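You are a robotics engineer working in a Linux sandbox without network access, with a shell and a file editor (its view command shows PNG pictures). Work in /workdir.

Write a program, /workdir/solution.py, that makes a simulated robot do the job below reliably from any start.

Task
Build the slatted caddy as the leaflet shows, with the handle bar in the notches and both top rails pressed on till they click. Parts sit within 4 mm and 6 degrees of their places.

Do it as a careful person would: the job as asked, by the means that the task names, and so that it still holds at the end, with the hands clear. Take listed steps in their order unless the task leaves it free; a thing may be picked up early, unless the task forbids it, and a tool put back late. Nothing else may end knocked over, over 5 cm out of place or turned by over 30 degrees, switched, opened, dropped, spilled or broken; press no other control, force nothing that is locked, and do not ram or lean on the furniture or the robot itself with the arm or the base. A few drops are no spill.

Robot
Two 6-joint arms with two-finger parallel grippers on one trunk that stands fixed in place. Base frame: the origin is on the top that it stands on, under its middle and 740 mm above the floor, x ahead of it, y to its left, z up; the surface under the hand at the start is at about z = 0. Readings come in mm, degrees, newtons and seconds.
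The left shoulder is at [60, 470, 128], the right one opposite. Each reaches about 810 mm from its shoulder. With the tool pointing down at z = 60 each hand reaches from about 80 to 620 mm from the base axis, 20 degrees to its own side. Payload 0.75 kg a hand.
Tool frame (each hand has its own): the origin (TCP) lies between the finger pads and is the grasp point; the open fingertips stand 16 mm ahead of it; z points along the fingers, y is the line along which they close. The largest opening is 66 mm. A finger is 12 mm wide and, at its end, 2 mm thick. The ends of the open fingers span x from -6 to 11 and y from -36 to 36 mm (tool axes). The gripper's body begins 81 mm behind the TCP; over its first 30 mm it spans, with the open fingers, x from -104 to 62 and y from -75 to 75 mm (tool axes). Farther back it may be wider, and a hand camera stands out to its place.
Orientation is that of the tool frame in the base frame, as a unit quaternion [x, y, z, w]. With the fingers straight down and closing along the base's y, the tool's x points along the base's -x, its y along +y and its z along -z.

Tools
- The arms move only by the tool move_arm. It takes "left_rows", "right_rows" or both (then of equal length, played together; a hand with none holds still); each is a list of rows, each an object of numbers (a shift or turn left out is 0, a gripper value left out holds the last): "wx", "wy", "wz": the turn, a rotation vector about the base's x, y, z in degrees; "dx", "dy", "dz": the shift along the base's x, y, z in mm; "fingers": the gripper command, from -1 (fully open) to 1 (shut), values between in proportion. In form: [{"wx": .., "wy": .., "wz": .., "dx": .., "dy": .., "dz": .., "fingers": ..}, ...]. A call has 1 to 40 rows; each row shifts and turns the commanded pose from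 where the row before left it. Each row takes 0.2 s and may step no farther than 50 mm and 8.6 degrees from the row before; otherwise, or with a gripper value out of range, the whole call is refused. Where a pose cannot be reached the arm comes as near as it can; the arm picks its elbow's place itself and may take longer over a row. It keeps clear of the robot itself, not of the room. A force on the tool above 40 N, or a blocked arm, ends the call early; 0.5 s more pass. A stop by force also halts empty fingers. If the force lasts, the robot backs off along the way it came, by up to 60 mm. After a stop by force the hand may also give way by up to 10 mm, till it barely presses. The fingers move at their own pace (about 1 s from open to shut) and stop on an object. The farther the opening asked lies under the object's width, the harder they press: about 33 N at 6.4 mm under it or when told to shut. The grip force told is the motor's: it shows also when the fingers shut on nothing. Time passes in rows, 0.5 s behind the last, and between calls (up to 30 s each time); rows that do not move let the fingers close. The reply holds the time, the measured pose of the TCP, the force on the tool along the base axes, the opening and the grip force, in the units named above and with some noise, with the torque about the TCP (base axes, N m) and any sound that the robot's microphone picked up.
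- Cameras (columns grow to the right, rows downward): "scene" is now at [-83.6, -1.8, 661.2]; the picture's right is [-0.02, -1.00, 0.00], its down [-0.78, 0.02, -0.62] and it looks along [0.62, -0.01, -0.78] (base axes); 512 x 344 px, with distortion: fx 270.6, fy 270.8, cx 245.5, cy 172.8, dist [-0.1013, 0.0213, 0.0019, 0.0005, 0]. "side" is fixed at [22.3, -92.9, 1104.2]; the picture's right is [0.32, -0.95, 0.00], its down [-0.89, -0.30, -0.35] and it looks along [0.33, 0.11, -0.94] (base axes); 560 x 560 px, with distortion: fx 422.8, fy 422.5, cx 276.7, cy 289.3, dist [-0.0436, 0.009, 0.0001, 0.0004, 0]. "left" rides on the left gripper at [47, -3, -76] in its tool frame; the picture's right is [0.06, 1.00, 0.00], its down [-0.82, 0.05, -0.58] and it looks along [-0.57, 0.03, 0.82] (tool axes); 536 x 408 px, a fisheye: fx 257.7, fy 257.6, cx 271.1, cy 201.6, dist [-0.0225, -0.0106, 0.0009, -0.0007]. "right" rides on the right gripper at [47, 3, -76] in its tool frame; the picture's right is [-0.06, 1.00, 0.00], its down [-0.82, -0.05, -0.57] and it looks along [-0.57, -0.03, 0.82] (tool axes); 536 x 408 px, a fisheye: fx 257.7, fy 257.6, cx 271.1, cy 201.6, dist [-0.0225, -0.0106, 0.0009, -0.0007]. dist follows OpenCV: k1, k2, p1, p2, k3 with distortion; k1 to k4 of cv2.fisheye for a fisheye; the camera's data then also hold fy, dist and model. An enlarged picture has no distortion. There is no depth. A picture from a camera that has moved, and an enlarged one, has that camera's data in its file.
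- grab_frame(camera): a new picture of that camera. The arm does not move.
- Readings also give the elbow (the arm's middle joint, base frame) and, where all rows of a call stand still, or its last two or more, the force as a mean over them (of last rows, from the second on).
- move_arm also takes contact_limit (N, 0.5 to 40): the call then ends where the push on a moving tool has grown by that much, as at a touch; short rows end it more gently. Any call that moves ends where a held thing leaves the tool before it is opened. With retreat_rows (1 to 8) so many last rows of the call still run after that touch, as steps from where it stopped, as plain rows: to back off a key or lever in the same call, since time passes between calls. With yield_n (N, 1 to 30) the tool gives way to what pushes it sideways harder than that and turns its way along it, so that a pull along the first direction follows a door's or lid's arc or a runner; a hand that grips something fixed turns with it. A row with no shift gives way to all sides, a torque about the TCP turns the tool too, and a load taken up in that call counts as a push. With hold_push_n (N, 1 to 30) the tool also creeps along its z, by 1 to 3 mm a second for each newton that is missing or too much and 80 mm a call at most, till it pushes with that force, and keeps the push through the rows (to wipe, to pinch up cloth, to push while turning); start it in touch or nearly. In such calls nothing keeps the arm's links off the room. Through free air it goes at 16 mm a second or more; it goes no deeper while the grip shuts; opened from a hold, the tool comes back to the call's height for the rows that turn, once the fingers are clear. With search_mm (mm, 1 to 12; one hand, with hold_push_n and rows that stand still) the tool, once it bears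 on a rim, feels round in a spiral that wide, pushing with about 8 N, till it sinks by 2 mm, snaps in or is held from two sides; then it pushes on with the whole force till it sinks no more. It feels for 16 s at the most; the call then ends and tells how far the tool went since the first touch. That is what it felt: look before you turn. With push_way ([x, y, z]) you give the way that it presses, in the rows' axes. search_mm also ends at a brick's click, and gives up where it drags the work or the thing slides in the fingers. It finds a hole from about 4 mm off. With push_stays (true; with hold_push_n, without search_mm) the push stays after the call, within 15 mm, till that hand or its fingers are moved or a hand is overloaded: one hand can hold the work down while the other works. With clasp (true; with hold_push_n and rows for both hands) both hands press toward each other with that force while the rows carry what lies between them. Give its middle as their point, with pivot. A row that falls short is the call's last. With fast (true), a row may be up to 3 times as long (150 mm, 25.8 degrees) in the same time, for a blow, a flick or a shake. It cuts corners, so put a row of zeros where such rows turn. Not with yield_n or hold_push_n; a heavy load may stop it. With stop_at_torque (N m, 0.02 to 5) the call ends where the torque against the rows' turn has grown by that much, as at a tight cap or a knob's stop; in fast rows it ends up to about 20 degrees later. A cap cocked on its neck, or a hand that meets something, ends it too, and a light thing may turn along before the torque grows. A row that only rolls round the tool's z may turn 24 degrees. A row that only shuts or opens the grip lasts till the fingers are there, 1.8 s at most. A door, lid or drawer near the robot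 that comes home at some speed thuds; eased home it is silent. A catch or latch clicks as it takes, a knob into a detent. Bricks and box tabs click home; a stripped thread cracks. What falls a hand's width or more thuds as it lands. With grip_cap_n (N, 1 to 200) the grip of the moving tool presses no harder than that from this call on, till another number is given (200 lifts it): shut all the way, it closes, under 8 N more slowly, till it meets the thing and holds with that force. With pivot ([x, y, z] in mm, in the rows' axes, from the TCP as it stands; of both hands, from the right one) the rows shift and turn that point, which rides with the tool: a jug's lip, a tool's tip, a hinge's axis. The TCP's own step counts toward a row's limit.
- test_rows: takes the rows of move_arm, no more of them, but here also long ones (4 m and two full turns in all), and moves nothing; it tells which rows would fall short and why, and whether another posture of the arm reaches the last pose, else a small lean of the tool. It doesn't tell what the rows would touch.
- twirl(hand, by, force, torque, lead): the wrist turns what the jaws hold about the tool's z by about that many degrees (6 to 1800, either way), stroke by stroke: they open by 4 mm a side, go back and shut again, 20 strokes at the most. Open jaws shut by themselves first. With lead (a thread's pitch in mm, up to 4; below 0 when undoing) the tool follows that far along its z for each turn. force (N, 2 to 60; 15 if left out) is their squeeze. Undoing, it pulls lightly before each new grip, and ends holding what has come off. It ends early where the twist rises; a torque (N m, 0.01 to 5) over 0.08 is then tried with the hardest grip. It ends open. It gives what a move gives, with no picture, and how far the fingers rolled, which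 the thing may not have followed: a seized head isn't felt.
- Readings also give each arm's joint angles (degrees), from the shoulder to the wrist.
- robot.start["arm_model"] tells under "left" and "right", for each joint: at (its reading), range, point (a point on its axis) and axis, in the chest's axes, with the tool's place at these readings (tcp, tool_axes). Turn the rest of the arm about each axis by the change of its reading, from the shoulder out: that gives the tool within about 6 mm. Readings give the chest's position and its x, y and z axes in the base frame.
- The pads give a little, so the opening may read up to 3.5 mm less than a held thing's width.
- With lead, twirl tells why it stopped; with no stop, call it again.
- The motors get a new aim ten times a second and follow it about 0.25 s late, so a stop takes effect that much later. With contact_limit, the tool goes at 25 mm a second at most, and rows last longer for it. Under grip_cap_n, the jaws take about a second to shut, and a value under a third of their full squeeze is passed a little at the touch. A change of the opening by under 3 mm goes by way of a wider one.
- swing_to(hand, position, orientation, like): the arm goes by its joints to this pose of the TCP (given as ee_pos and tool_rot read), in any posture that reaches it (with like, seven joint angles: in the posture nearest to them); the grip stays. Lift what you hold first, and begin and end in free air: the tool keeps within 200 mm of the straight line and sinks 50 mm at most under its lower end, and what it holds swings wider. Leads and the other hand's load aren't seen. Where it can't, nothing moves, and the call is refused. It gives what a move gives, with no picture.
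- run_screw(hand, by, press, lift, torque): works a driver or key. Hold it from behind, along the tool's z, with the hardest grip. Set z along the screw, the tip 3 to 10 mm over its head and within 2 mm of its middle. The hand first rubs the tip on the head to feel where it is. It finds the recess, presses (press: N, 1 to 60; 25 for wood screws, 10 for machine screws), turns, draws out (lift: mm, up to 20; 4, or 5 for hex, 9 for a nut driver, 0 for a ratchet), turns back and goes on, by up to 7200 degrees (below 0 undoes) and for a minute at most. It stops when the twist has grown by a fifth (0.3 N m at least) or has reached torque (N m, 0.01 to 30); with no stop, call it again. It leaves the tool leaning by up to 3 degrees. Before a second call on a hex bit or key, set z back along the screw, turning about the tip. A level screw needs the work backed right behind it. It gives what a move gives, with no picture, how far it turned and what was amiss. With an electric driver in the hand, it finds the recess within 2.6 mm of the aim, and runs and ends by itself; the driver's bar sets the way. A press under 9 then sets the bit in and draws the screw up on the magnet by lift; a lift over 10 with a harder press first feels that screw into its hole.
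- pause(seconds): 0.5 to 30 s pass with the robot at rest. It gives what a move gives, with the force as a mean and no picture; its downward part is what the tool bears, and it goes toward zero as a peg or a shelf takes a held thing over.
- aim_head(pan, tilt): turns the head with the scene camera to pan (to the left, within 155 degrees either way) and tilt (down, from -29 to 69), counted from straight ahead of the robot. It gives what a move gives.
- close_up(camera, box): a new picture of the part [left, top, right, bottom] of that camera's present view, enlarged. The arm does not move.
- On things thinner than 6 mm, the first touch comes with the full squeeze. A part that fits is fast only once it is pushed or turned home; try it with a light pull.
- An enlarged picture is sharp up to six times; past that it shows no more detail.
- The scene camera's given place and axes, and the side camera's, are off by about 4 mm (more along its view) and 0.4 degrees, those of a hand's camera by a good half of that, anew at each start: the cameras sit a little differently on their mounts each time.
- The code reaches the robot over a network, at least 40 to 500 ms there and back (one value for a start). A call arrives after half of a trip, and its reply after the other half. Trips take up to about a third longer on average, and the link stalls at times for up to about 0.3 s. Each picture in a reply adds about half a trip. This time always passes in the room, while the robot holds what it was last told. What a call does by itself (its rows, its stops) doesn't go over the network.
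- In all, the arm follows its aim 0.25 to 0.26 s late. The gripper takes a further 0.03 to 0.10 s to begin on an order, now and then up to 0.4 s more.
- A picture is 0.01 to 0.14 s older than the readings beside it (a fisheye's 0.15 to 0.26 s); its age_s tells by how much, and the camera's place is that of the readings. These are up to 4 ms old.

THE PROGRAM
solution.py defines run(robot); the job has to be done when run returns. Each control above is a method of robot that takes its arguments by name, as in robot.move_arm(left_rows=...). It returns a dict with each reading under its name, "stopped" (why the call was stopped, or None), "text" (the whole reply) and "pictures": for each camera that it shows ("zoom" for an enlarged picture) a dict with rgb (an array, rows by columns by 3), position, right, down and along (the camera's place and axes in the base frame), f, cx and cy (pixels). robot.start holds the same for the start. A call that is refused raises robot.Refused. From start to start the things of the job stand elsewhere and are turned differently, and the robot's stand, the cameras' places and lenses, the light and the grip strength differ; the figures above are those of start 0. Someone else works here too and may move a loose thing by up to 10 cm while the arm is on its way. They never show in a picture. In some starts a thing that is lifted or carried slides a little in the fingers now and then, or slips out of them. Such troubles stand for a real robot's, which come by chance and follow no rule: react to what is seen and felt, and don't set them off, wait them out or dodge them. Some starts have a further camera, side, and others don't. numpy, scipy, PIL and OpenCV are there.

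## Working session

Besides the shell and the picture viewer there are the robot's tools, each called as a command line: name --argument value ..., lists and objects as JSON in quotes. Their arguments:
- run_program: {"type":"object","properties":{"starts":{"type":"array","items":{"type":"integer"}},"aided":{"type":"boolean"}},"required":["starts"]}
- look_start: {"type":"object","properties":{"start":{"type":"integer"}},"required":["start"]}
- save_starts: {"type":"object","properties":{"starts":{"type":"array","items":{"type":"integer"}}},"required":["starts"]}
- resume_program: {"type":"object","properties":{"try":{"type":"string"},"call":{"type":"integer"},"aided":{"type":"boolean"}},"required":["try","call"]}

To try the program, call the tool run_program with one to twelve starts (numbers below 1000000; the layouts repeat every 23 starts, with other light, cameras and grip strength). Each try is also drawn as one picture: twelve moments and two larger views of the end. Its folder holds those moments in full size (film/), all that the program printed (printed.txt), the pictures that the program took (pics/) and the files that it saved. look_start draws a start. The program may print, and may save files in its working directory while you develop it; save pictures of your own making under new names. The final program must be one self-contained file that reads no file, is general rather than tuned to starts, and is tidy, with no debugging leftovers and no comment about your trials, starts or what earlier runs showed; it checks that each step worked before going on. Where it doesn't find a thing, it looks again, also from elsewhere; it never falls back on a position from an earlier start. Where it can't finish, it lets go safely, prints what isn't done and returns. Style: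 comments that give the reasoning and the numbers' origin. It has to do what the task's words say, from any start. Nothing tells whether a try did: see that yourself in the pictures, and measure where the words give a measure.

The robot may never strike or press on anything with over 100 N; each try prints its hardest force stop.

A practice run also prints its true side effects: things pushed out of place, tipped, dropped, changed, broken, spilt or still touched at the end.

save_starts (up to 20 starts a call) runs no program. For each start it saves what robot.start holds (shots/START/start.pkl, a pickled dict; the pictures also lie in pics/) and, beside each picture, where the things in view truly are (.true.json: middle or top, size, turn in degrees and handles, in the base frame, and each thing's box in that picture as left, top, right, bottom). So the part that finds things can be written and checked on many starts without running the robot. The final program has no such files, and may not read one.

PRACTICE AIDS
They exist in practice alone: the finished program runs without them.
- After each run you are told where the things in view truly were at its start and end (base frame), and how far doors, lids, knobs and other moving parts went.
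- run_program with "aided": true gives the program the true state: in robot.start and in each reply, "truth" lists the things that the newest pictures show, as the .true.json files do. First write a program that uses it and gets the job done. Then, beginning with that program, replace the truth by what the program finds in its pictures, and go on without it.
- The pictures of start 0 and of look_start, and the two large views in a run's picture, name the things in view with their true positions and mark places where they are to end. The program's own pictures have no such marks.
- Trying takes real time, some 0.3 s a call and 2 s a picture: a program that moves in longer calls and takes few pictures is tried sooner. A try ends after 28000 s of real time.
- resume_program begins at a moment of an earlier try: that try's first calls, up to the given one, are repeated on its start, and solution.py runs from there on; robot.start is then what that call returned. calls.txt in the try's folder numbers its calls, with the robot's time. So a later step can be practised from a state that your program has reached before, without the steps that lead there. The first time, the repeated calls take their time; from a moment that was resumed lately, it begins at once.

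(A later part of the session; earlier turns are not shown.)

```bash
cd /workdir && cat dev/p3_arm.py && cat dev/wrap.py
```

```text
# ----------------------------------------------------------------------------------- moving

class Trouble(Exception):
    """A step did not work out; the builder looks round and tries again."""


def camera_pose(data):
    axes = Rotation.from_matrix(np.array([data["right"], data["down"], data["along"]]).T)
    return pose(data["position"], axes.as_rotvec(degrees=True))


def levers(q):
    """Gravity's lever on each joint, in link lengths."""
    upper, fore = sin(q[..., 1] + 11), sin(q[..., 1] + q[..., 2])
    none = np.zeros_like(fore)
    return np.stack([none, upper + fore, fore, none, sin(q[..., [1, 2, 4]].sum(-1)), none], -1)


def sag(q):
    """How far gravity holds each joint off its aim, from commands compared with readings."""
    upper, fore = sin(q[..., 1] + 11), sin(q[..., 1] + q[..., 2])
    return np.multiply.outer(upper, [0, 1.16, 0, 0, 0, 0]) + np.multiply.outer(
        fore, [0, 0.73, 0.55, 0, 0, 0])


def friction(q):
    """How far each joint stops short of its aim. It grows with the joint's load."""
    return 0.44 * np.abs(sag(q)) + [0.18, 0, 0, 0.03, 0.03, 0]


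UNMODELLED = np.array([0.8, 0.8, 0.8, 0.2, 0.2, 0.2])  # what joint offsets don't explain
PARK = np.array([-25.0, -25, 105, 0, 100, 0])  # high and turned outwards: it hides no part


class Arm(Chain):
    """One arm: where it truly is, and moves that make up for its soft, sticky joints.

    q is the joints' reading and goal the reading that is wanted. The command is ahead of the
    goal by the sag, by lead (friction, the way each joint last went) and by a learnt trim.
    """

    def __init__(self, robot, world, side):
        super().__init__(side)
        self.robot, self.world, self.side = robot, world, side
        # The task tells of 2 to 6 degrees at the hand; pictures put nearly all at the wrist.
        self.offsets = world.add_errors([0.5, 0.5, 0.5, 2.5, 2.5, 2.5])
        self.give = world.add_errors([0, 0.4, 0.4, 0, 0.5, 0])
        self.rest = world.add_errors(UNMODELLED)
        self.q, self.clicked = None, False
        self.read(robot.start)
        self.camera = Thing(world, "camera")
        mount = inv(self.tool(self.q)) @ camera_pose(robot.start["pictures"][side])
        self.camera.put(self, mount, [2, 2, 2, 0.25, 0.25, 0.25])
        self.command = self.tool(self.q)
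        self.goal, self.lead, self.trim = self.q, np.zeros(6), np.zeros(6)
        self.known = True
        world.arms.append(self)

    def read(self, reply):
        """Takes in a reply's readings. The unmodelled error changes over some 15 cm."""
        self.opening = reply[self.side + "_opening"]
        self.force = np.array(reply.get(self.side + "_mean force", reply[self.side + "_force"]))
        self.clicked |= bool(re.search("heard:.*(snap|click)", reply["text"]))
        turn = Rotation.from_quat(reply[self.side + "_tool_rot"]).as_rotvec(degrees=True)
        reading = pose(reply[self.side + "_ee_pos"], turn)
        if self.q is not None:
            step = change(self.tool(self.q), reading)
            self.world.forget(self.rest, UNMODELLED, np.exp(-norm(step[:3]) / 150 - norm(step[3:]) / 60))
        self.q = self.solve(reading)

    def misread(self, q, state):
        return state[..., self.offsets] + state[..., self.give] * (levers(q) - levers(PARK))

    def at(self, state=None):
        """The tool's true pose."""
        state = self.world.state if state is None else state
        return changed(self.tool(self.q + self.misread(self.q, state)), state[..., self.rest])

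    def joints(self, tool):
        """The reading at which the tool truly has this pose."""
        q = self.solve(changed(tool, -self.world.state[self.rest]))
        return q - self.misread(q, self.world.state)

    def bodies(self, state=None):
        upper, fore, _ = self.links(self.q)
        tool, foot = self.at(state), pose(self.shoulder * (1, 1, 0))
        return [(None, foot, PEDESTAL), (self, upper, UPPER_ARM), (self, fore, FOREARM),
                (self, tool, WRIST), (self, tool, finger_shape(self.opening))]

    @property
    def load(self):
        return next(iter(self.world.on(self)), None)

    def clearance(self, q, opening, skip=(), floor=True):
        """For each reading q, the room that would be left round the arm and its load."""
        _, fore, tool = self.links(q + self.misread(q, self.world.state))
        parts = [(tool, fill(finger_shape(opening).boxes, 14), 0), (tool, fill(WRIST.boxes, 25), 5),
                 (fore, fill(FOREARM.boxes, 45), 10)]
        if self.load and self.load not in skip:
            parts.append((tool @ self.load.local(), fill(self.load.shape.boxes, 14), 0))
        points = np.concatenate([moved(frame, cloud) for frame, cloud, _ in parts], -2)
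        margin = np.concatenate([np.full(len(cloud), extra) for _, cloud, extra in parts])
        # Fingertips may come close to the table.
        room = np.minimum(points[..., 2] + (3 if floor else 20), 40)
        for owner, frame, shape in self.world.bodies():
            if owner is None or owner not in (self, self.load, *skip):
                local = moved(inv(frame), points)
                near = distance(local, shape.hull[None]) < room
                room[near] = np.minimum(room[near], distance(local[near], shape.boxes))
        return (room - margin).min(-1)

    def rows(self, poses):
        """Rows from the present command through the poses, within a row's limits."""
        rows, last = [], self.command
        for one in poses:
            step, last = change(last, one), one
            count = 1 + int(max(norm(step[:3]) / 49, norm(step[3:]) / 8.4))
            rows += count * [dict(zip(("dx", "dy", "dz", "wx", "wy", "wz"), (step / count).tolist()))]
        return rows

    def send(self, rows, **options):
        reply = self.robot.move_arm(**{self.side + "_rows": rows}, **options)
        self.read(reply)
        return reply["stopped"]

    def follow(self, path, pressing=False, **options):
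        """Moves the goal through the path of readings. Returns why it was stopped, or None.
        When pressing, the arm may touch something, so nothing is learnt from where it ends."""
        aims, last = [], self.goal
        for q in path:
            moving = np.abs(q - last) > 0.05
            self.lead = np.where(moving, friction(q) * np.sign(q - last), self.lead)
            last = np.where(moving, q, last)
            aims.append(q + self.lead + self.trim - sag(q))
        if not pressing:
            # The motors' aims are only renewed once the command is 1 mm or 0.6 degrees away.
            # A last flick of the roll joint renews them without moving the TCP.
            aims.insert(-1, aims[-1] + (0, 0, 0, 0, 0, 1.4))
        poses = self.tool(aims)
        rows = self.rows(poses) + 2 * [{"dz": 0.0}]  # two still rows let the wrist settle
        passed, self.command, self.goal = np.r_[self.command[None], poses], poses[-1], path[-1]
        for first in range(0, len(rows), 40):
            stopped = self.send(rows[first:first + 40], **options)
            if stopped:
                self.resume(passed, stopped)
                return stopped
        if not pressing:
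            self.trim, self.goal = self.trim + self.goal - self.q, self.q
        return None

    def resume(self, passed, stopped):
        """After a stop the command is the measured pose, or the nearest one on the rows' line."""
        self.command = self.tool(self.q)
        if "row's line" in stopped:
            line = np.array([changed(a, share * change(a, b)) for a, b in zip(passed, passed[1:])
                             for share in np.linspace(0, 1, 12)])
            self.command = line[norm(line[:, :3, 3] - self.command[:3, 3]).argmin()]
        self.goal = self.q
        self.lead = self.solve(self.command) - self.q - self.trim + sag(self.q)

    def swing(self, q):
        """A move with an absolute command, which clears any error in keeping count of the rows."""
        self.command = self.tool(q - sag(q))
        self.read(self.robot.swing_to(
            hand=self.side, position=self.command[:3, 3].tolist(), like=np.insert(q, 2, 0).tolist(),
            orientation=Rotation.from_matrix(self.command[:3, :3]).as_quat().tolist()))
        self.goal, self.lead, self.trim = self.q, q - self.q, np.zeros(6)

    def line(self, tool, pace):
        """Readings along the straight way from the goal to a true pose, pace mm a row."""
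        start, end = self.tool(self.goal), self.tool(self.joints(tool))
        step = change(start, end)
        count = int(max(norm(step[:3]), 4 * norm(step[3:])) / pace) + 1
        path = self.solve(changed(start, np.outer(np.arange(1, count + 1) / count, step)))
        if joint_room(path).min() < 0:
            raise Trouble(f"the {self.side} arm can't reach so far")
        return path

    def go(self, tool, pace=12, **options):
        """A straight move through free air."""
        stopped = self.follow(self.line(tool, pace), **options)
        if stopped or np.abs(self.trim).max() > 3:
            raise Trouble(f"the {self.side} arm was held up ({stopped})")

    def travel(self, q, skip=()):
        """A long move in joint space, bent upwards or inwards as far as obstacles ask for."""
        def path(bend, shares):
            return self.goal + np.outer(shares, q - self.goal) + np.outer(sin(180 * shares), bend)

        bends = np.array([[0, -up, up - out, 0, out, 0] for up, out in [
            (0, 0), (4, 4), (8, 10), (20, 8), (16, 20), (35, 10), (45, 25)]])
        best, most = None, -np.inf
        for bend in bends:
            ways = path(bend, np.linspace(0, 1, 25))
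            room = self.clearance(ways, self.opening, skip)
            # Where the ends themselves are tight, the way need be no freer near them.
            wanted = np.minimum(22, np.minimum(room[0] + np.arange(25) * 3,
                                               room[-1] + np.arange(25)[::-1] * 3) - 2)
            spare = min((room - wanted).min(), joint_room(ways).min(), 0)
            if spare > most:
                best, most = bend, spare
            if spare == 0:
                break
        tools = self.tool(path(best, np.linspace(0, 1, 25)))
        steps = np.array([change(a, b) for a, b in zip(tools, tools[1:])])
        count = 3 + int(max(norm(steps[:, :3]).sum() / 24, norm(steps[:, 3:]).sum() / 4.5))
        eased = (1 - np.cos(np.pi * np.arange(1, count + 1) / count)) / 2
        stopped = self.follow(path(best, eased))
        if stopped or np.abs(self.trim).max() > 3:
            raise Trouble(f"the {self.side} arm was held up ({stopped})")

    def by_wrist(self, point, moves, frame):
        """Steps of the wrist's joints that move a point of the tool frame by dx, dy and a yaw in
        a frame's axes. The big joints stick and jump by a millimetre or two; the wrist runs freely."""
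        now, *turned = inv(frame) @ self.tool(self.q + np.eye(7, 6, -1)[[0, 4, 5, 6]]) @ pose(point)
        slopes = np.array([change(now, one)[[0, 1, 5]] for one in turned])
        return moves @ inv(slopes) @ np.eye(6)[3:]

    def settle(self, tool, within, point=(0, 0, 0), frame=np.eye(4)):
        """Brings a point of the tool frame to where this tool pose has it, within so many mm
        across a frame's z. The wrist does the last bit, which tilts the tool by under a degree."""
        for attempt in range(4):
            off = change(*inv(frame) @ self.tool([self.q, self.joints(tool)]) @ pose(point))
            if attempt < 2 and (abs(off[2]) > 2 or norm(off[:2]) > 2 + within or norm(off[3:5]) > 1):
                step = self.joints(tool) - self.q
                step[:3] *= np.abs(step[:3]) > 0.1
            elif norm(off[:2]) > within or abs(off[5]) > within / 2:
                step = self.by_wrist(point, off[[0, 1, 5]], frame).clip(-1.5, 1.5)
            else:
                return
            self.follow([self.q + step])

    def lifted(self, heights):
        """The goals that lie so far straight above the present one."""
        goal = self.tool(self.goal + self.misread(self.goal, self.world.state))
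        return self.joints(raised(changed(goal, self.world.state[self.rest]), heights))

    def shift(self, height, pace):
        """Moves the goal up or down, whatever the tool touches."""
        count = int(abs(height) / pace) + 1
        return self.follow(self.lifted(np.linspace(0, height, count + 1)[1:]), pressing=True)

    def wriggle(self, drop, sink, point, sway):
        """Goes down by drop, and then by sink while a point of the tool frame swings round
        three times in a growing ellipse, up to sway across the fingers and half that along."""
        shares = np.r_[np.zeros(3), np.linspace(0, 1, 22)[1:], 1, 1]
        heights = -np.r_[np.linspace(0, drop, 4)[1:], drop + sink * shares[3:]]
        size = sway * shares * np.r_[np.ones(24), 0.5, 0]
        across = unit(self.at()[:3, 1] * (1, 1, 0))
        moves = (np.outer(size * sin(1080 * shares + 90), across)
                 + np.outer(size * sin(1080 * shares) / 2, np.cross(Z, across)))
        return self.follow(self.lifted(heights) + self.by_wrist(point, moves, pose()), pressing=True)

    def push(self, force, depth):
        """Presses down till it takes this force, or by depth at most. The arm gives by 0.4 to
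        1.4 mm a newton, so that no step overshoots by much."""
        while self.force[2] < force and depth > 0:
            step = min(np.clip(0.5 * (force - self.force[2]), 3, 6), depth)
            depth -= step
            if self.shift(-step, 2.5):
                break

    def fingers(self, opening):
        self.send([{"fingers": float(np.clip(1 - opening / 33, -1, 1))}])

    def refuses(self, q):
        """Whether the robot's own check (reach, and keeping clear of itself) fails at reading q."""
        above = self.solve(raised(self.tool(q), 100))
        last, rows = self.command, []
        for one in self.tool(np.r_[np.linspace(self.q, PARK, 4), np.linspace(PARK, above, 5), [q]]):
            step, last = change(last, one), one
            rows.append(dict(zip(("dx", "dy", "dz", "wx", "wy", "wz"), step.tolist())))
        text = self.robot.test_rows(**{self.side + "_rows": rows})["text"]
        short = re.search(rf"short: row [\d, ]*\b{len(rows)}\b", text)
        return bool(short) and "other arm" not in text  # that one will have made way

# ======================= development harness =======================
import pickle, os, io, time, traceback, json, sys
np.set_printoptions(precision=1, suppress=True, linewidth=250)
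_S = dict(calls=0, fits=0, t=0, log=None, pic=None)
def debug(*a):
    print(f"[{_S['calls']} {_S['t']:.0f}s]", *a, file=_S['log'], flush=True)
class _Pick(pickle.Pickler):
    def persistent_id(self, o):
        if isinstance(o, Shape): return 'shape:' + next(k for k, v in SHAPES.items() if v is o)
        if isinstance(o, _Robot): return 'robot'
        if isinstance(o, Picture): return None
    def reducer_override(self, o):
        if isinstance(o, type) and o.__name__ in ('Builder', 'World', 'Arm', 'Thing', 'Seat'): return (eval, (f'__import__("builtins")._ns["{o.__name__}"]',))
        return NotImplemented
def _load(f, robot=None, ns=None):
    import builtins; builtins._ns = ns or globals()
    class U(pickle.Unpickler):
        def persistent_load(self, k): return robot if k == 'robot' else builtins._ns['SHAPES'][k[6:]]
    return U(open(f, 'rb')).load()
def checkpoint(b):
    _Pick(open(f"ck{_S['calls']}.pkl", 'wb')).dump(b); debug('checkpoint')
class _Robot:
    def __init__(s, r): s._r = r; s.start = r.start; s.Refused = r.Refused
    def __getattr__(s, name):
        def call(**k):
            if time.time() - _S['t0'] > LIMIT: raise SystemError('real time limit')
            D = _S.get('drop')
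            if D and name == 'move_arm' and D[0] + '_rows' in k:
                key = D[0] + '_rows'; rows = k[key]; i = max(int((D[1] - _S['t']) / 0.2), 0)
                if 'fingers' in rows[0]: _S['drop'] = None
                elif i < len(rows) - 2:
                    _S['drop'] = None; rows = [dict(r) for r in rows[:i + 4]]; rows[i]['fingers'] = max(1 - (D[2] + 5) / 33, -1)
                    _S['calls'] += 2; s._r.move_arm(**{key: rows}); o = s._r.move_arm(**{key: [{'fingers': 1}]}); o['stopped'] = 'induced drop'; _S['t'] = o['time']; debug('INDUCED', _S['t'] - D[3], o[D[0] + '_ee_pos']); return o
            _S['calls'] += 1; o = getattr(s._r, name)(**k); _S['t'] = o.get('time', _S['t'])
            extra = [l for l in o['text'].split('\n') if not l.startswith(('left_', 'right_', 'time', 'chest', 'head pan', 'left joints', 'right joints'))]
            if extra and name not in ('close_up', 'test_rows'): debug('TEXT', name, extra)
            if name == 'test_rows' and 'every row' not in o['text']: debug('test', o['text'][:150])
            if 'truth' in o: _S['truth'] = o.pop('truth')
            return o
        return call
_pinit = Picture.__init__
def _init(s, data, camera):
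    _pinit(s, data, camera); s.meta = {k: v for k, v in data.items() if k != 'rgb'}; s.meta['call'] = _S['calls']
Picture.__init__ = _init
_fit = World.fit
def _logfit(w, picture, things, *a, **k):
    _S['fits'] += 1; n = _S['fits']
    _Pick(open(f"fits/{n}.pkl", 'wb')).dump((w, picture.meta, picture.camera, things))
    b = inv(picture.camera.at()) @ things[0].at(); s = _fit(w, picture, things, *a, **k); c = change(b, inv(picture.camera.at()) @ things[0].at())
    debug(f"   fit{n} {picture.camera.parent.side if picture.camera.parent else 'scene'} {things[0].kind}x{len(things)} {s:.2f} d={norm(c[:3]):.1f}/{norm(c[3:]):.1f}"); return s
World.fit = _logfit
_follow = Arm.follow
def _logfollow(a, path, *x, **k):
    q0, aim0, t0 = a.q.copy(), a.solve(a.command), _S['t']; r = _follow(a, path, *x, **k)
    _S['mv'].write(json.dumps(dict(call=_S['calls'], side=a.side, n=len(path), dt=_S['t'] - t0, q0=q0.tolist(), aim0=aim0.tolist(), want=np.array(path[-1]).tolist(), q=a.q.tolist(), aim=a.solve(a.command).tolist(), f=a.force.tolist(), stop=r, fn=sys._getframe(1).f_code.co_name)) + '\n'); _S['mv'].flush(); return r
Arm.follow = _logfollow
Thing.last_place = None; Builder.slides = 3
_take = Builder.take; _rng = []
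def _droptake(b, arm, part, grip):
    first = part.parent not in b.arms; _take(b, arm, part, grip)
    if not _rng: _rng.append(np.random.default_rng(int(abs(arm.q[0]) * 1e4) + _S['calls']))
    if first and not getattr(part, 'dropped', 0) and _rng[0].random() < DROPS:
        part.dropped = 1; _S['drop'] = (arm.side, _S['t'] + _rng[0].uniform(1.0, 10), arm.opening, _S['t'])
Builder.take = _droptake
_ff = Builder.find_fallen
def _logff(b, part):
    _Pick(open(f"ff{_S['calls']}.pkl", 'wb')).dump((b, part)); _ff(b, part)
    debug('TRUTH', [(t['name'], t['centre'], t.get('yaw')) for t in _S.get('truth', []) if t['name'].split()[-1] == part.kind.split()[-1] and part.last_place is not None and norm(np.array(t['centre'][:2]) - (part.at()[:2, 3] if part.known else part.last_place[:2])) < (30 if part.known else 150)])
Builder.find_fallen = _logff
_run = run
def run(robot):
    os.makedirs('fits', exist_ok=True); _S['log'] = open('dbg.txt', 'w'); _S['mv'] = open('mv.txt', 'w'); r = _Robot(robot); t0 = _S['t0'] = time.time()
    try:
        if RESUME:
            assert robot.start['time'] > 1, 'resume build used on a fresh start'
            _S['calls'] = int(RESUME.split('ck')[-1][:-4]); _load(RESUME, r).build()
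        else: _run(r)
    except Exception:
        debug(traceback.format_exc()); print(traceback.format_exc()[-200:])
    print('real %.0fs cpu %.0fs' % (time.time() - t0, time.process_time()))
```

```bash
cd /workdir && sed -n 1,470p dev/p4_job.py
```

```text
# --------------------------------------------------------------------------------- planning

class Seat:
    """A part's place on the base. mouth is how far above it the part first meets the caddy."""

    def __init__(self, step, kind, x, y, foot, first_touch):
        self.step, self.kind, self.mouth = step, kind, first_touch - foot
        self.trial = min(self.mouth - 2, 16)  # so deep, it shows whether both ends have entered
        self.part, self.turned, self.clicked = None, None, False
        self.place = pose((x, y, foot + SHAPES[kind].size[2] / 2), 90 * Z if x else 0 * Z)
        self.grips = [(cost, grip) for cost, grip in grips(kind) if self.leaves_room(grip)]

    def leaves_room(self, grip):
        """Whether a hand with this grip stays clear of the posts."""
        fingers = finger_shape(open_for(SHAPES[self.kind].size[1]))
        return all(distance(moved(self.place @ grip, fill(shape.boxes, 8)), SHAPES["base"].boxes).min()
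                   > margin for shape, margin in [(fingers, 1), (WRIST, 5)])


def leaflet_seats():
    """The leaflet's steps 2 to 7; step 1 is the base itself."""
    upper, notch = PLATE_TOP + SLAT_HEIGHT, POST_TOP - NOTCH_DEPTH
    rows = [(2, "long slat", 0, POST_Y, PLATE_TOP, POST_TOP),
            (3, "end slat", POST_X, 0, PLATE_TOP, POST_TOP),
            (4, "long slat", 0, POST_Y, upper, POST_TOP),
            (5, "notched slat", POST_X, 0, upper, POST_TOP),
            (6, "handle bar", 0, 0, notch, POST_TOP),
            (7, "top rail", PEG_X, 0, POST_TOP, PEG_TOP)]
    return [Seat(step, kind, s * x, s * y, foot, touch) for step, kind, x, y, foot, touch in rows
            for s in ((-1, 1) if x or y else (1,))]


# Where along each part to grip it, best first. Off its middle, the hand's camera (47 mm to
# the tool's +x) looks straight down on the nearer end.
GRIP_SPOTS = {"long slat": (35, 20, 48, 5), "end slat": (0, 8, -8), "notched slat": (22, -22),
              "handle bar": (50, 30, 70, 0), "top rail": (0, 20, 38)}
HORNS = (-31, 31)  # spots beside the notch; any part can be gripped there from any side
FINGERTIP = 16.0
CLICK_FORCES = (15, 22, 30)  # the robot stops by itself at 40 N
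APPROACH = 35.0  # height over the mouth from which the hand first looks
STAGES = np.array([60, 30, 12, 0])  # of an approach, at which the room is checked
UNREACHABLE = 100.0
PASSING = 8.0  # the cost of passing a part from hand to hand


def symmetries(kind):
    """Turns after which a part is the same."""
    turns = [pose(), about(Z, 180)]
    return turns if kind == "notched slat" else turns + [about(X, 180), about(Y, 180)]


def grip_at(top, spot, tilt, short):
    """The tool's pose on a part that reaches top above and below its middle. The fingertips go
    26 mm deep, or end so much short of the underside."""
    tip = FINGERTIP * sin(90 - tilt) + 8 * abs(sin(tilt))
    return pose((spot, 0, max(top - 10, tip + short - top))) @ about(X, 180) @ about(Y, tilt)


def grips(kind):
    """Cost and tool pose, in the part's frame, of the grips with which it can be put in.
    A tilt along the part lengthens the reach."""
    for (rank, spot), tilt in product(enumerate(GRIP_SPOTS[kind]), (0, -6, 6, -12, 12, -24, 24)):
        yield 0.5 * rank + (tilt / 12) ** 2, grip_at(SHAPES[kind].size[2] / 2, spot, tilt, 3)


def side_grips(shape, spots, tilts):
    """Cost and tool pose of grips from all four long sides."""
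    for roll, yaw, spot, tilt in product(range(0, 360, 90), (0, 180), spots, tilts):
        turn = about(X, roll) @ about(Z, yaw)
        grip = turn @ grip_at(abs(turn[:3, 2]) @ shape.size / 2, spot - 8 * sin(tilt), tilt, 2)
        if distance(moved(grip, fill(WRIST.boxes, 15)), shape.boxes).min() > 8:
            yield (spot / 50) ** 2 + (tilt / 25) ** 2, grip


def end_grips(shape):
    for yaw, roll in product((0, 180), range(0, 360, 90)):
        yield 2, about(Z, yaw) @ about(X, roll) @ pose((shape.size[0] / 2 - 10) * X) @ about(Y, -90)


def any_grips(kind):
    """For a part that can't be taken as usual."""
    shape = SHAPES[kind]
    far = shape.size[0] / 2 - (30 if kind == "handle bar" else 16)  # the bar's ends are narrower
    spots = HORNS if kind == "notched slat" else np.linspace(-far, far, 2 * int(far / 18) + 1)
    return [*side_grips(shape, spots, range(-60, 61, 20)), *end_grips(shape)]


def width_in(shape, grip):
    return abs(grip[:3, 1]) @ shape.size


def fit_together(shape, *two):
    """Whether two hands can have these grips on one part. Each comes from its own side, so
    that they meet at about a right angle."""
    if not 55 < angle(two[0][:3, 2], two[1][:3, 2]) < 118:
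        return False
    a, b = (np.r_[finger_shape(open_for(width_in(shape, grip))).boxes, WRIST.boxes] for grip in two)
    relative = inv(two[0]) @ two[1]
    return all(distance(moved(frame, fill(one, 14)), other).min() > 6
               for frame, one, other in [(relative, b, a), (inv(relative), a, b)])


def strain(wrist):
    """Cost of a wrist place, from the shoulder. The arm is 606 long when straight, and grows
    shaky on the way there; close to its own foot the hand gets in the arm's way."""
    far, near = norm(wrist) - 545, 260 - norm(wrist[..., :2])
    return np.where(far > 47, UNREACHABLE, (far.clip(0) / 25) ** 2 + (near.clip(0) / 50) ** 2)


def crowding(tcp):
    """Cost of a TCP place near the trunk, which the hand's body brushes at 95 mm."""
    return ((140 - norm(tcp[..., :2])).clip(0) / 14) ** 2


def effort(arm, tool, lift):
    """Cost of reaching a tool pose, and the poses that much above it and behind it."""
    tools = np.array([tool, raised(tool, lift), backed(tool, lift)])
    if tool[2, 2] > -0.45 or joint_room(arm.joints(tools)).min() < 7:
        return UNREACHABLE
    return strain(arm.wrist(tools)).max()


def cheapest(ways):
    """Those of the ways (a cost comes first in each) that can be done, the cheapest first."""
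    return sorted((way for way in ways if way[0] < UNREACHABLE / 2), key=lambda way: way[0])


def open_for(width):
    """An opening that leaves room for an error of 6 mm."""
    return min(width + 12, 66)


# --------------------------------------------------------------------------------- building

HAND_VIEW = [110, 0, 430, 260]  # the part of a hand's picture that holds the work
HEAD_VIEWS = [(0, 58), (-30, 62), (30, 62)]  # the first one takes in the whole table
# Spreads in mm and degrees, in a thing's own axes: x, y, z and the turns about them.
GUESSED = [7, 7, 0.3, 0.1, 0.1, 3]  # a thing on the table, as the search gives it
NUDGED = [0.7, 0.7, 0, 0, 0, 0.3]  # what the base may have shifted between two looks
IN_SLOT = [1.5, 0.5, 0.2, 1.5, 0.1, 0.3]
IN_HAND = [1.0, 0.3, 1.0, 0.3, 1.0, 0.3]  # the pads fix y and the turns about x and z
SWIVELLED = [0.25, 0, 0.3, 0, 0.8, 0]
SLIPPED = [5, 0, 5, 0, 8, 0]
SEATED = [1, 0.6, 1, 0.6, 0.7, 0.3]
WEDGED = [4, 1, 15, 2, 8, 1]
FALLEN = [3, 3, 3, 5, 3, 2.5]
STIRRED = [0.3, 0.3, 0.3, 0.5, 0.2, 0.2]
SURE = 0.8  # true matches bear out nine tenths of the rims or more, false ones two thirds
LIKELY = 0.6  # enough for a thing that is known to be about there


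class Builder:

    def __init__(self, robot):
        self.robot, self.world = robot, World()
        self.arms = [Arm(robot, self.world, side) for side in ("left", "right")]
        self.head = Thing(self.world, "camera")
        self.lens = {key: robot.start["pictures"]["scene"][key] for key in ("f", "cx", "cy", "dist")}
        self.frame = np.array(robot.start["pictures"]["scene"]["rgb"].shape[1::-1])
        self.head.put(None, pose(), [4, 4, 4, 0.4, 0.4, 0.4])
        self.head_view = None
        self.seats = leaflet_seats()
        self.leaflet, self.base = self.world.add("leaflet"), self.world.add("base")
        self.holders, self.parts = [], []
        for kind, slats in [("long holder", 4 * ["long slat"]),
                            ("end holder", 2 * ["notched slat"] + 2 * ["end slat"])]:
            self.holders.append(self.world.add(kind))
            for slat, y in zip(slats, SLOTS):
                self.parts.append(self.world.add(slat))
                self.parts[-1].put(self.holders[-1], pose((0, y, HOLDER_FLOOR + SLAT_HEIGHT / 2)), IN_SLOT)
        self.parts += [self.world.add(kind) for kind in ("top rail", "top rail", "handle bar")]
        self.calibrated, self.slides = [], 0

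    # ---- looking

    def turn_head(self, view):
        if view != self.head_view:
            self.robot.aim_head(pan=view[0], tilt=view[1])
            self.head_view = view
            self.world.loosen(self.head.errors, [1, 1, 1, 0.1, 0.1, 0.1])

    def scene_picture(self, things=(), round_about=None):
        """From the head: a close-up of the things or round about a place, or the whole view."""
        low, high = np.zeros(2), self.frame - 1.0
        points = [one.corners() for one in things]
        if round_about is not None:
            points.append(round_about * (1, 1, 0) + grid((-150, 150), (-150, 150), [20]))
        if points:
            seen = moved(inv(self.head.at()), np.vstack(points))
            flat = seen[:, :2] / seen[:, 2:]
            flat *= 1 + self.lens["dist"][0] * norm(flat)[:, None] ** 2
            pixels = flat * self.lens["f"] + (self.lens["cx"], self.lens["cy"])
            middle = np.clip((pixels.min(0) + pixels.max(0)) / 2, 20, high - 20)
            half = np.maximum(np.ptp(pixels, axis=0) / 2 + 10, self.frame / 12)
            low, high = np.maximum(middle - half, low), np.minimum(middle + half, high)
        data = self.robot.close_up(camera="scene", box=[*low.tolist(), *high.tolist()])["pictures"]["zoom"]
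        self.head.nominal = camera_pose(data)
        return Picture(data, self.head)

    def hand_picture(self, arm, view=HAND_VIEW):
        data = self.robot.close_up(camera=arm.side, box=view)["pictures"]["zoom"]
        return Picture(data, arm.camera)

    def confirm(self, thing, picture, guesses, spread, least):
        """Takes the guessed pose that the picture bears out best, if it does so well enough."""
        supports = []
        for guess in guesses:
            thing.put(None, guess, spread)
            supports.append(self.world.fit(picture, self.world.group(thing), least=2))
        thing.put(None, guesses[np.argmax(supports)], spread)
        if self.world.fit(picture, self.world.group(thing), least) < least:
            thing.nominal = None
        return thing.known

    def find(self, thing, picture):
        """Looks all over a picture for a thing that stands on the table as it should, and tries
        the best guesses up close."""
        if thing is self.leaflet:
            thing.put(None, next(self.world.guess_leaflet(picture), None), np.zeros(6))
            return
        thing.put(None, pose(), GUESSED)
        group = self.world.group(thing)
        points = np.vstack([moved(one.at(), np.r_[one.shape.points - 2.5 * sum(one.shape.faces),
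                                                  fill(one.shape.boxes[:1], 20, 4)]) for one in group])
        points = points[::len(points) // 150 + 1]
        thing.nominal = None
        rest = pose(-thing.shape.hull[0, 2] * Z)
        for _, guess in zip(range(5), self.world.guess_wood(picture, points, rest)):
            thing.put(None, guess, GUESSED)
            # Only the end holder's contents tell its two ways round apart.
            guesses = [guess, guess @ about(Z, 180)][:1 + (thing.kind == "end holder")]
            if self.world.fit(picture, group, least=2) > LIKELY and self.confirm(
                    thing, self.scene_picture(group), guesses, GUESSED, SURE):
                return
            thing.nominal = None

    def likely_places(self, part):
        """Where to look for a fallen part: where the head sees stray wood, and then where the
        caddy hides things from the head."""
        middle = self.base.at()[:3, 3]
        for place in [part.last_place] * (part.last_place is not None) + [None]:
            picture = self.scene_picture(round_about=place)
            guesses = FallenSearch(self.world, [picture], part.shape).guesses(self.in_seats(part))
            yield from guesses[:1 + (place is None), :3, 3]
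        yield from (middle, middle + (170, 80, 0), middle + (170, -80, 0))

    def in_seats(self, part):
        """Poses of a part that has dropped into its grooves or onto its pegs, at any depth."""
        return [self.base.at() @ raised(seat.place, height) for seat in self.open_seats()
                if seat.kind == part.kind for height in np.arange(0, seat.mouth, 2)]

    def find_fallen(self, part):
        """Looks for a part that may lie anyhow, with a hand's camera and the head's together:
        either alone can't tell how high it lies."""
        for place in self.likely_places(part):
            arm = min(self.arms, key=lambda one: norm(one.shoulder - place))
            self.take_turn(arm)
            pictures = self.look_down(arm, place, 220), self.scene_picture(round_about=place)
            self.world.fit(pictures[0], [one for one in self.world.things if one.known and one.shape.wooden])
            for guess in FallenSearch(self.world, pictures, part.shape).guesses(self.in_seats(part)):
                part.put(None, guess, np.zeros(6))
                if self.world.track(part, pictures, [FALLEN], SURE) >= SURE:
                    debug("RECOVER found", part.kind, part.at()[:3, 3], part.at()[2, :3], part.support)  #D
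                    seat, place = self.entered(part)
                    if seat and self.is_home(part, place) and (seat.clicked or seat.kind != "top rail"):
                        self.seat(part, seat, place)
                    return
                part.nominal = None
            self.park(arm)

    def lost(self):
        """What is needed but not placed, big things first: they explain most of a picture."""
        full = [one for one in self.holders if any(part.parent is one for part in self.parts)]
        return [one for one in (self.leaflet, self.base, *full, *self.parts)
                if one.parent is None and not one.known]

    def survey(self):
        """With the hands out of the way: checks that all is where it was, and finds the rest."""
        self.turn_head(HEAD_VIEWS[0])
        doubted = []
        for thing in self.world.on(None):
            group = self.world.group(thing)
            if group:
                picture = self.scene_picture(group)
                self.world.loosen(thing.errors, [3, 3, 0, 0, 0, 1.5])
                if self.world.fit(picture, group, SURE) < SURE:
                    doubted.append((thing, thing.at()))
                    self.lose(thing)
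                for part in self.world.on(thing):
                    self.inspect(part, [picture], 0.35)
        for view in HEAD_VIEWS:
            things = [one for one in self.lost() if "slat" not in one.kind]
            if things:
                self.turn_head(view)
                picture = self.scene_picture()
                for thing in things:
                    self.find(thing, picture)
        self.turn_head(HEAD_VIEWS[0])
        for thing, frame in doubted:
            # What is nowhere else may be half hidden under a fallen part.
            if not thing.known and "slat" not in thing.kind:
                self.confirm(thing, self.scene_picture(round_about=frame[:3, 3]), [frame], GUESSED, 0.5)
        for part in self.parts:
            if self.base.known and not part.known:
                part.parent = part.nominal = None  # its holder may be what is missing
                self.find_fallen(part)
        debug("survey", [(t.kind, t.at()[:3, 3].round().tolist(), round(heading(t.at()))) for t in self.world.on(None)], "lost", [t.kind for t in self.lost()])  #D

    def look_down(self, arm, place, height):
        """A picture from over a place, or from as near to that as the arm reaches with ease."""
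        towards = place[:2] - arm.shoulder[:2]
        reach = np.clip(norm(towards) - 20, 280, 640 - 0.75 * height)
        spot = np.r_[arm.shoulder[:2] + reach * unit(towards), height]
        arm.travel(arm.joints(pose(spot, np.degrees(np.arctan2(*towards[::-1])) * Z) @ DOWN))
        return self.hand_picture(arm)

    def calibrate(self, arm):
        """An arm's first look goes to the base, which can't be mistaken for anything else;
        the arm's error may at first be half of the slats' spacing."""
        for height in 260, 200:
            if arm not in self.calibrated:
                picture = self.look_down(arm, self.base.at()[:3, 3], height)
                if self.world.fit(picture, self.world.group(self.base), SURE) >= SURE:
                    self.calibrated.append(arm)
        if arm not in self.calibrated:
            raise Trouble(f"the {arm.side} hand does not see the base")

    def see(self, arm, thing):
        """A look with the hand's camera at a thing that is to be gripped."""
        picture, root = self.hand_picture(arm), thing.parent or thing
        if root in self.arms:
            self.check_grip(root)
            self.feel(thing, [picture])
        elif root in self.parts:
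            if not self.world.track(thing, [picture], [STIRRED, FALLEN]) > LIKELY:
                self.lose(thing)
        else:
            self.world.loosen(root.errors, NUDGED)
            if self.world.fit(picture, self.world.group(root), 0.7) < 0.7:
                raise Trouble(f"the {root.kind} is not where it was")
            if thing.support < LIKELY:
                self.inspect(thing, [picture], LIKELY)
        if not thing.known:
            raise Trouble(f"the {thing.kind} is not where it was")

    def watch(self, arm):
        """Measures the held part against the caddy. The hand's camera tells best how it lies
        sideways, the head's how high it is and how it tilts."""
        part, caddy = arm.load, self.world.group(self.base)
        self.check_grip(arm)
        self.base.loosen(NUDGED)
        pictures = self.hand_picture(arm), self.scene_picture([self.base, part])
        if self.world.fit(pictures[0], caddy, 0.7) < 0.7:
            raise Trouble("the base is not where it was")
        self.world.fit(pictures[1], caddy, 0.7)
        self.feel(part, pictures)

    def check_grip(self, arm):
        if arm.opening < 5:  # the thinnest part reads 8.5 or more
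            part = arm.load
            self.lose(part)
            raise Trouble(f"the {part.kind} has slipped out of the fingers")

    def feel(self, part, pictures):
        """Finds how a held part lies in the fingers, in which it may have slid or turned."""
        if self.world.track(part, pictures, [SWIVELLED, SLIPPED]) < LIKELY:
            raise Trouble(f"the {part.kind} is not as it was gripped")

    def inspect(self, part, pictures, least):
        """Checks a part in a holder or the caddy. A seat whose part lies amiss is open again."""
        support = self.world.track(part, pictures, [np.multiply(0.3, SEATED), WEDGED])
        if support < least:
            self.lose(part)
        for seat in self.seats:
            if seat.part is part:
                debug("SEATED", part.kind, self.offset(part, seat.turned), support)  #D
                # A rail that has not clicked rests 2 mm high.
                loose = seat.kind == "top rail" and not seat.clicked and self.gap(part, seat.turned) > 1.3
                if loose or not self.is_home(part, seat.turned):
                    seat.part = None

    def is_home(self, part, place):
        off = self.offset(part, place)
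        return norm(off[:3]) < 3.5 and norm(off[3:]) < 3  # the task allows 4 mm and 6 degrees

    def entered(self, part):
        """The open seat in whose grooves or on whose pegs the part is, and its pose there."""
        for seat, turn in product(self.open_seats(), symmetries(part.kind)):
            if seat.kind == part.kind and seat.step == self.open_seats()[0].step:
                off = self.offset(part, seat.place @ turn)
                if norm(off[:2]) < 6 and norm(off[3:]) < 12 and off[2] < seat.mouth - 5:
                    return seat, seat.place @ turn
        return None, None

    def seat(self, part, seat, place):
        part.put(self.base, place, SEATED)
        seat.part, seat.turned = part, place

    def lose(self, thing):
        thing.last_place = thing.at()[:3, 3]
        thing.parent = thing.nominal = None
        for seat in self.seats:
            if seat.part is thing:
                seat.part = None

    # ---- choosing

    def open_seats(self):
        return [seat for seat in self.seats if seat.part is None]

    def other(self, arm):
        return self.arms[arm is self.arms[0]]

    def spare(self, kind):
        """Parts of a kind that are not built in: first one in a hand, then one that lies about,
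        and of those in a holder the nearest to the robot."""
        used = [seat.part for seat in self.seats]
        parts = [one for one in self.parts if one.kind == kind and one.known and one not in used]
        return sorted(parts, key=lambda one: (
            one.parent not in self.arms, one.parent in self.holders, -round(one.at()[2, 3] / 20), one.at()[0, 3]))

    def is_clear(self, arm, path, opening, skip=(), room=1.5):
        """Whether the hand can go through these poses, of which the last is the deepest."""
        path, tool = arm.joints(path), path[-1]
        if arm.clearance(path, opening, [*skip, *self.arms]).min() < room:
            return False
        # Near its own foot or the trunk, the robot has limits of its own.
        risky = norm(arm.wrist(tool)[:2]) < 300 or norm(tool[:2, 3]) < 190
        return not (risky and arm.refuses(path[-1]))

    def can_take(self, arm, part, grip):
        tool, opening = part.at() @ grip, open_for(width_in(part.shape, grip))
        return self.is_clear(arm, np.r_[raised(tool, [50, 20]), backed(tool, STAGES)], opening, [part])

    def can_put(self, arm, part, grip, place):
        tool, opening = self.base.at() @ place @ grip, open_for(part.shape.size[1])
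        return self.is_clear(arm, raised(tool, STAGES), opening, [part], 0)

    def ways_in(self, arm, kind, grip):
        """Cost, seat and the part's pose on the base, for each way to put in a part so gripped."""
        seats, ways = self.open_seats(), []
        for seat, turn in product(seats, symmetries(kind)):
            tool = self.base.at() @ seat.place @ turn @ grip
            if seat.step == seats[0].step and tool[2, 2] < -0.8:
                ways.append((effort(arm, tool, seat.mouth + APPROACH), seat, seat.place @ turn))
        return cheapest(ways)

    def usual_grips(self, arm, kind):
        """Cost and grip, and the part's pose on the base, for all that this arm can put in."""
        return cheapest((cost + more, turn @ grip, place) for (cost, grip), turn
                        in product(self.open_seats()[0].grips, symmetries(kind))
                        for more, _, place in self.ways_in(arm, kind, turn @ grip))

    def direct_pick(self, part):
        """The easiest arm and grip that take a part and put it in, or None."""
        ways = cheapest((cost + effort(arm, part.at() @ grip, 55), arm, grip, place)
                        for arm in self.arms for cost, grip, place in self.usual_grips(arm, part.kind))
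        return next(((arm, grip) for _, arm, grip, place in ways
                     if self.can_take(arm, part, grip) and self.can_put(arm, part, grip, place)), None)

    def second_grips(self, arm, part, passes=2):
        """Like usual_grips, with added grips (and no pose) from which the part is passed on again."""
        ways = self.usual_grips(arm, part.kind)
        if passes:
            onward = self.second_grips(self.other(arm), part, passes - 1)
            for cost, grip in *end_grips(part.shape), *side_grips(part.shape, HORNS, [0]):
                costs = (more for more, second, _ in onward if fit_together(part.shape, grip, second))
                ways.append((cost + PASSING + next(costs, UNREACHABLE), grip, None))
```

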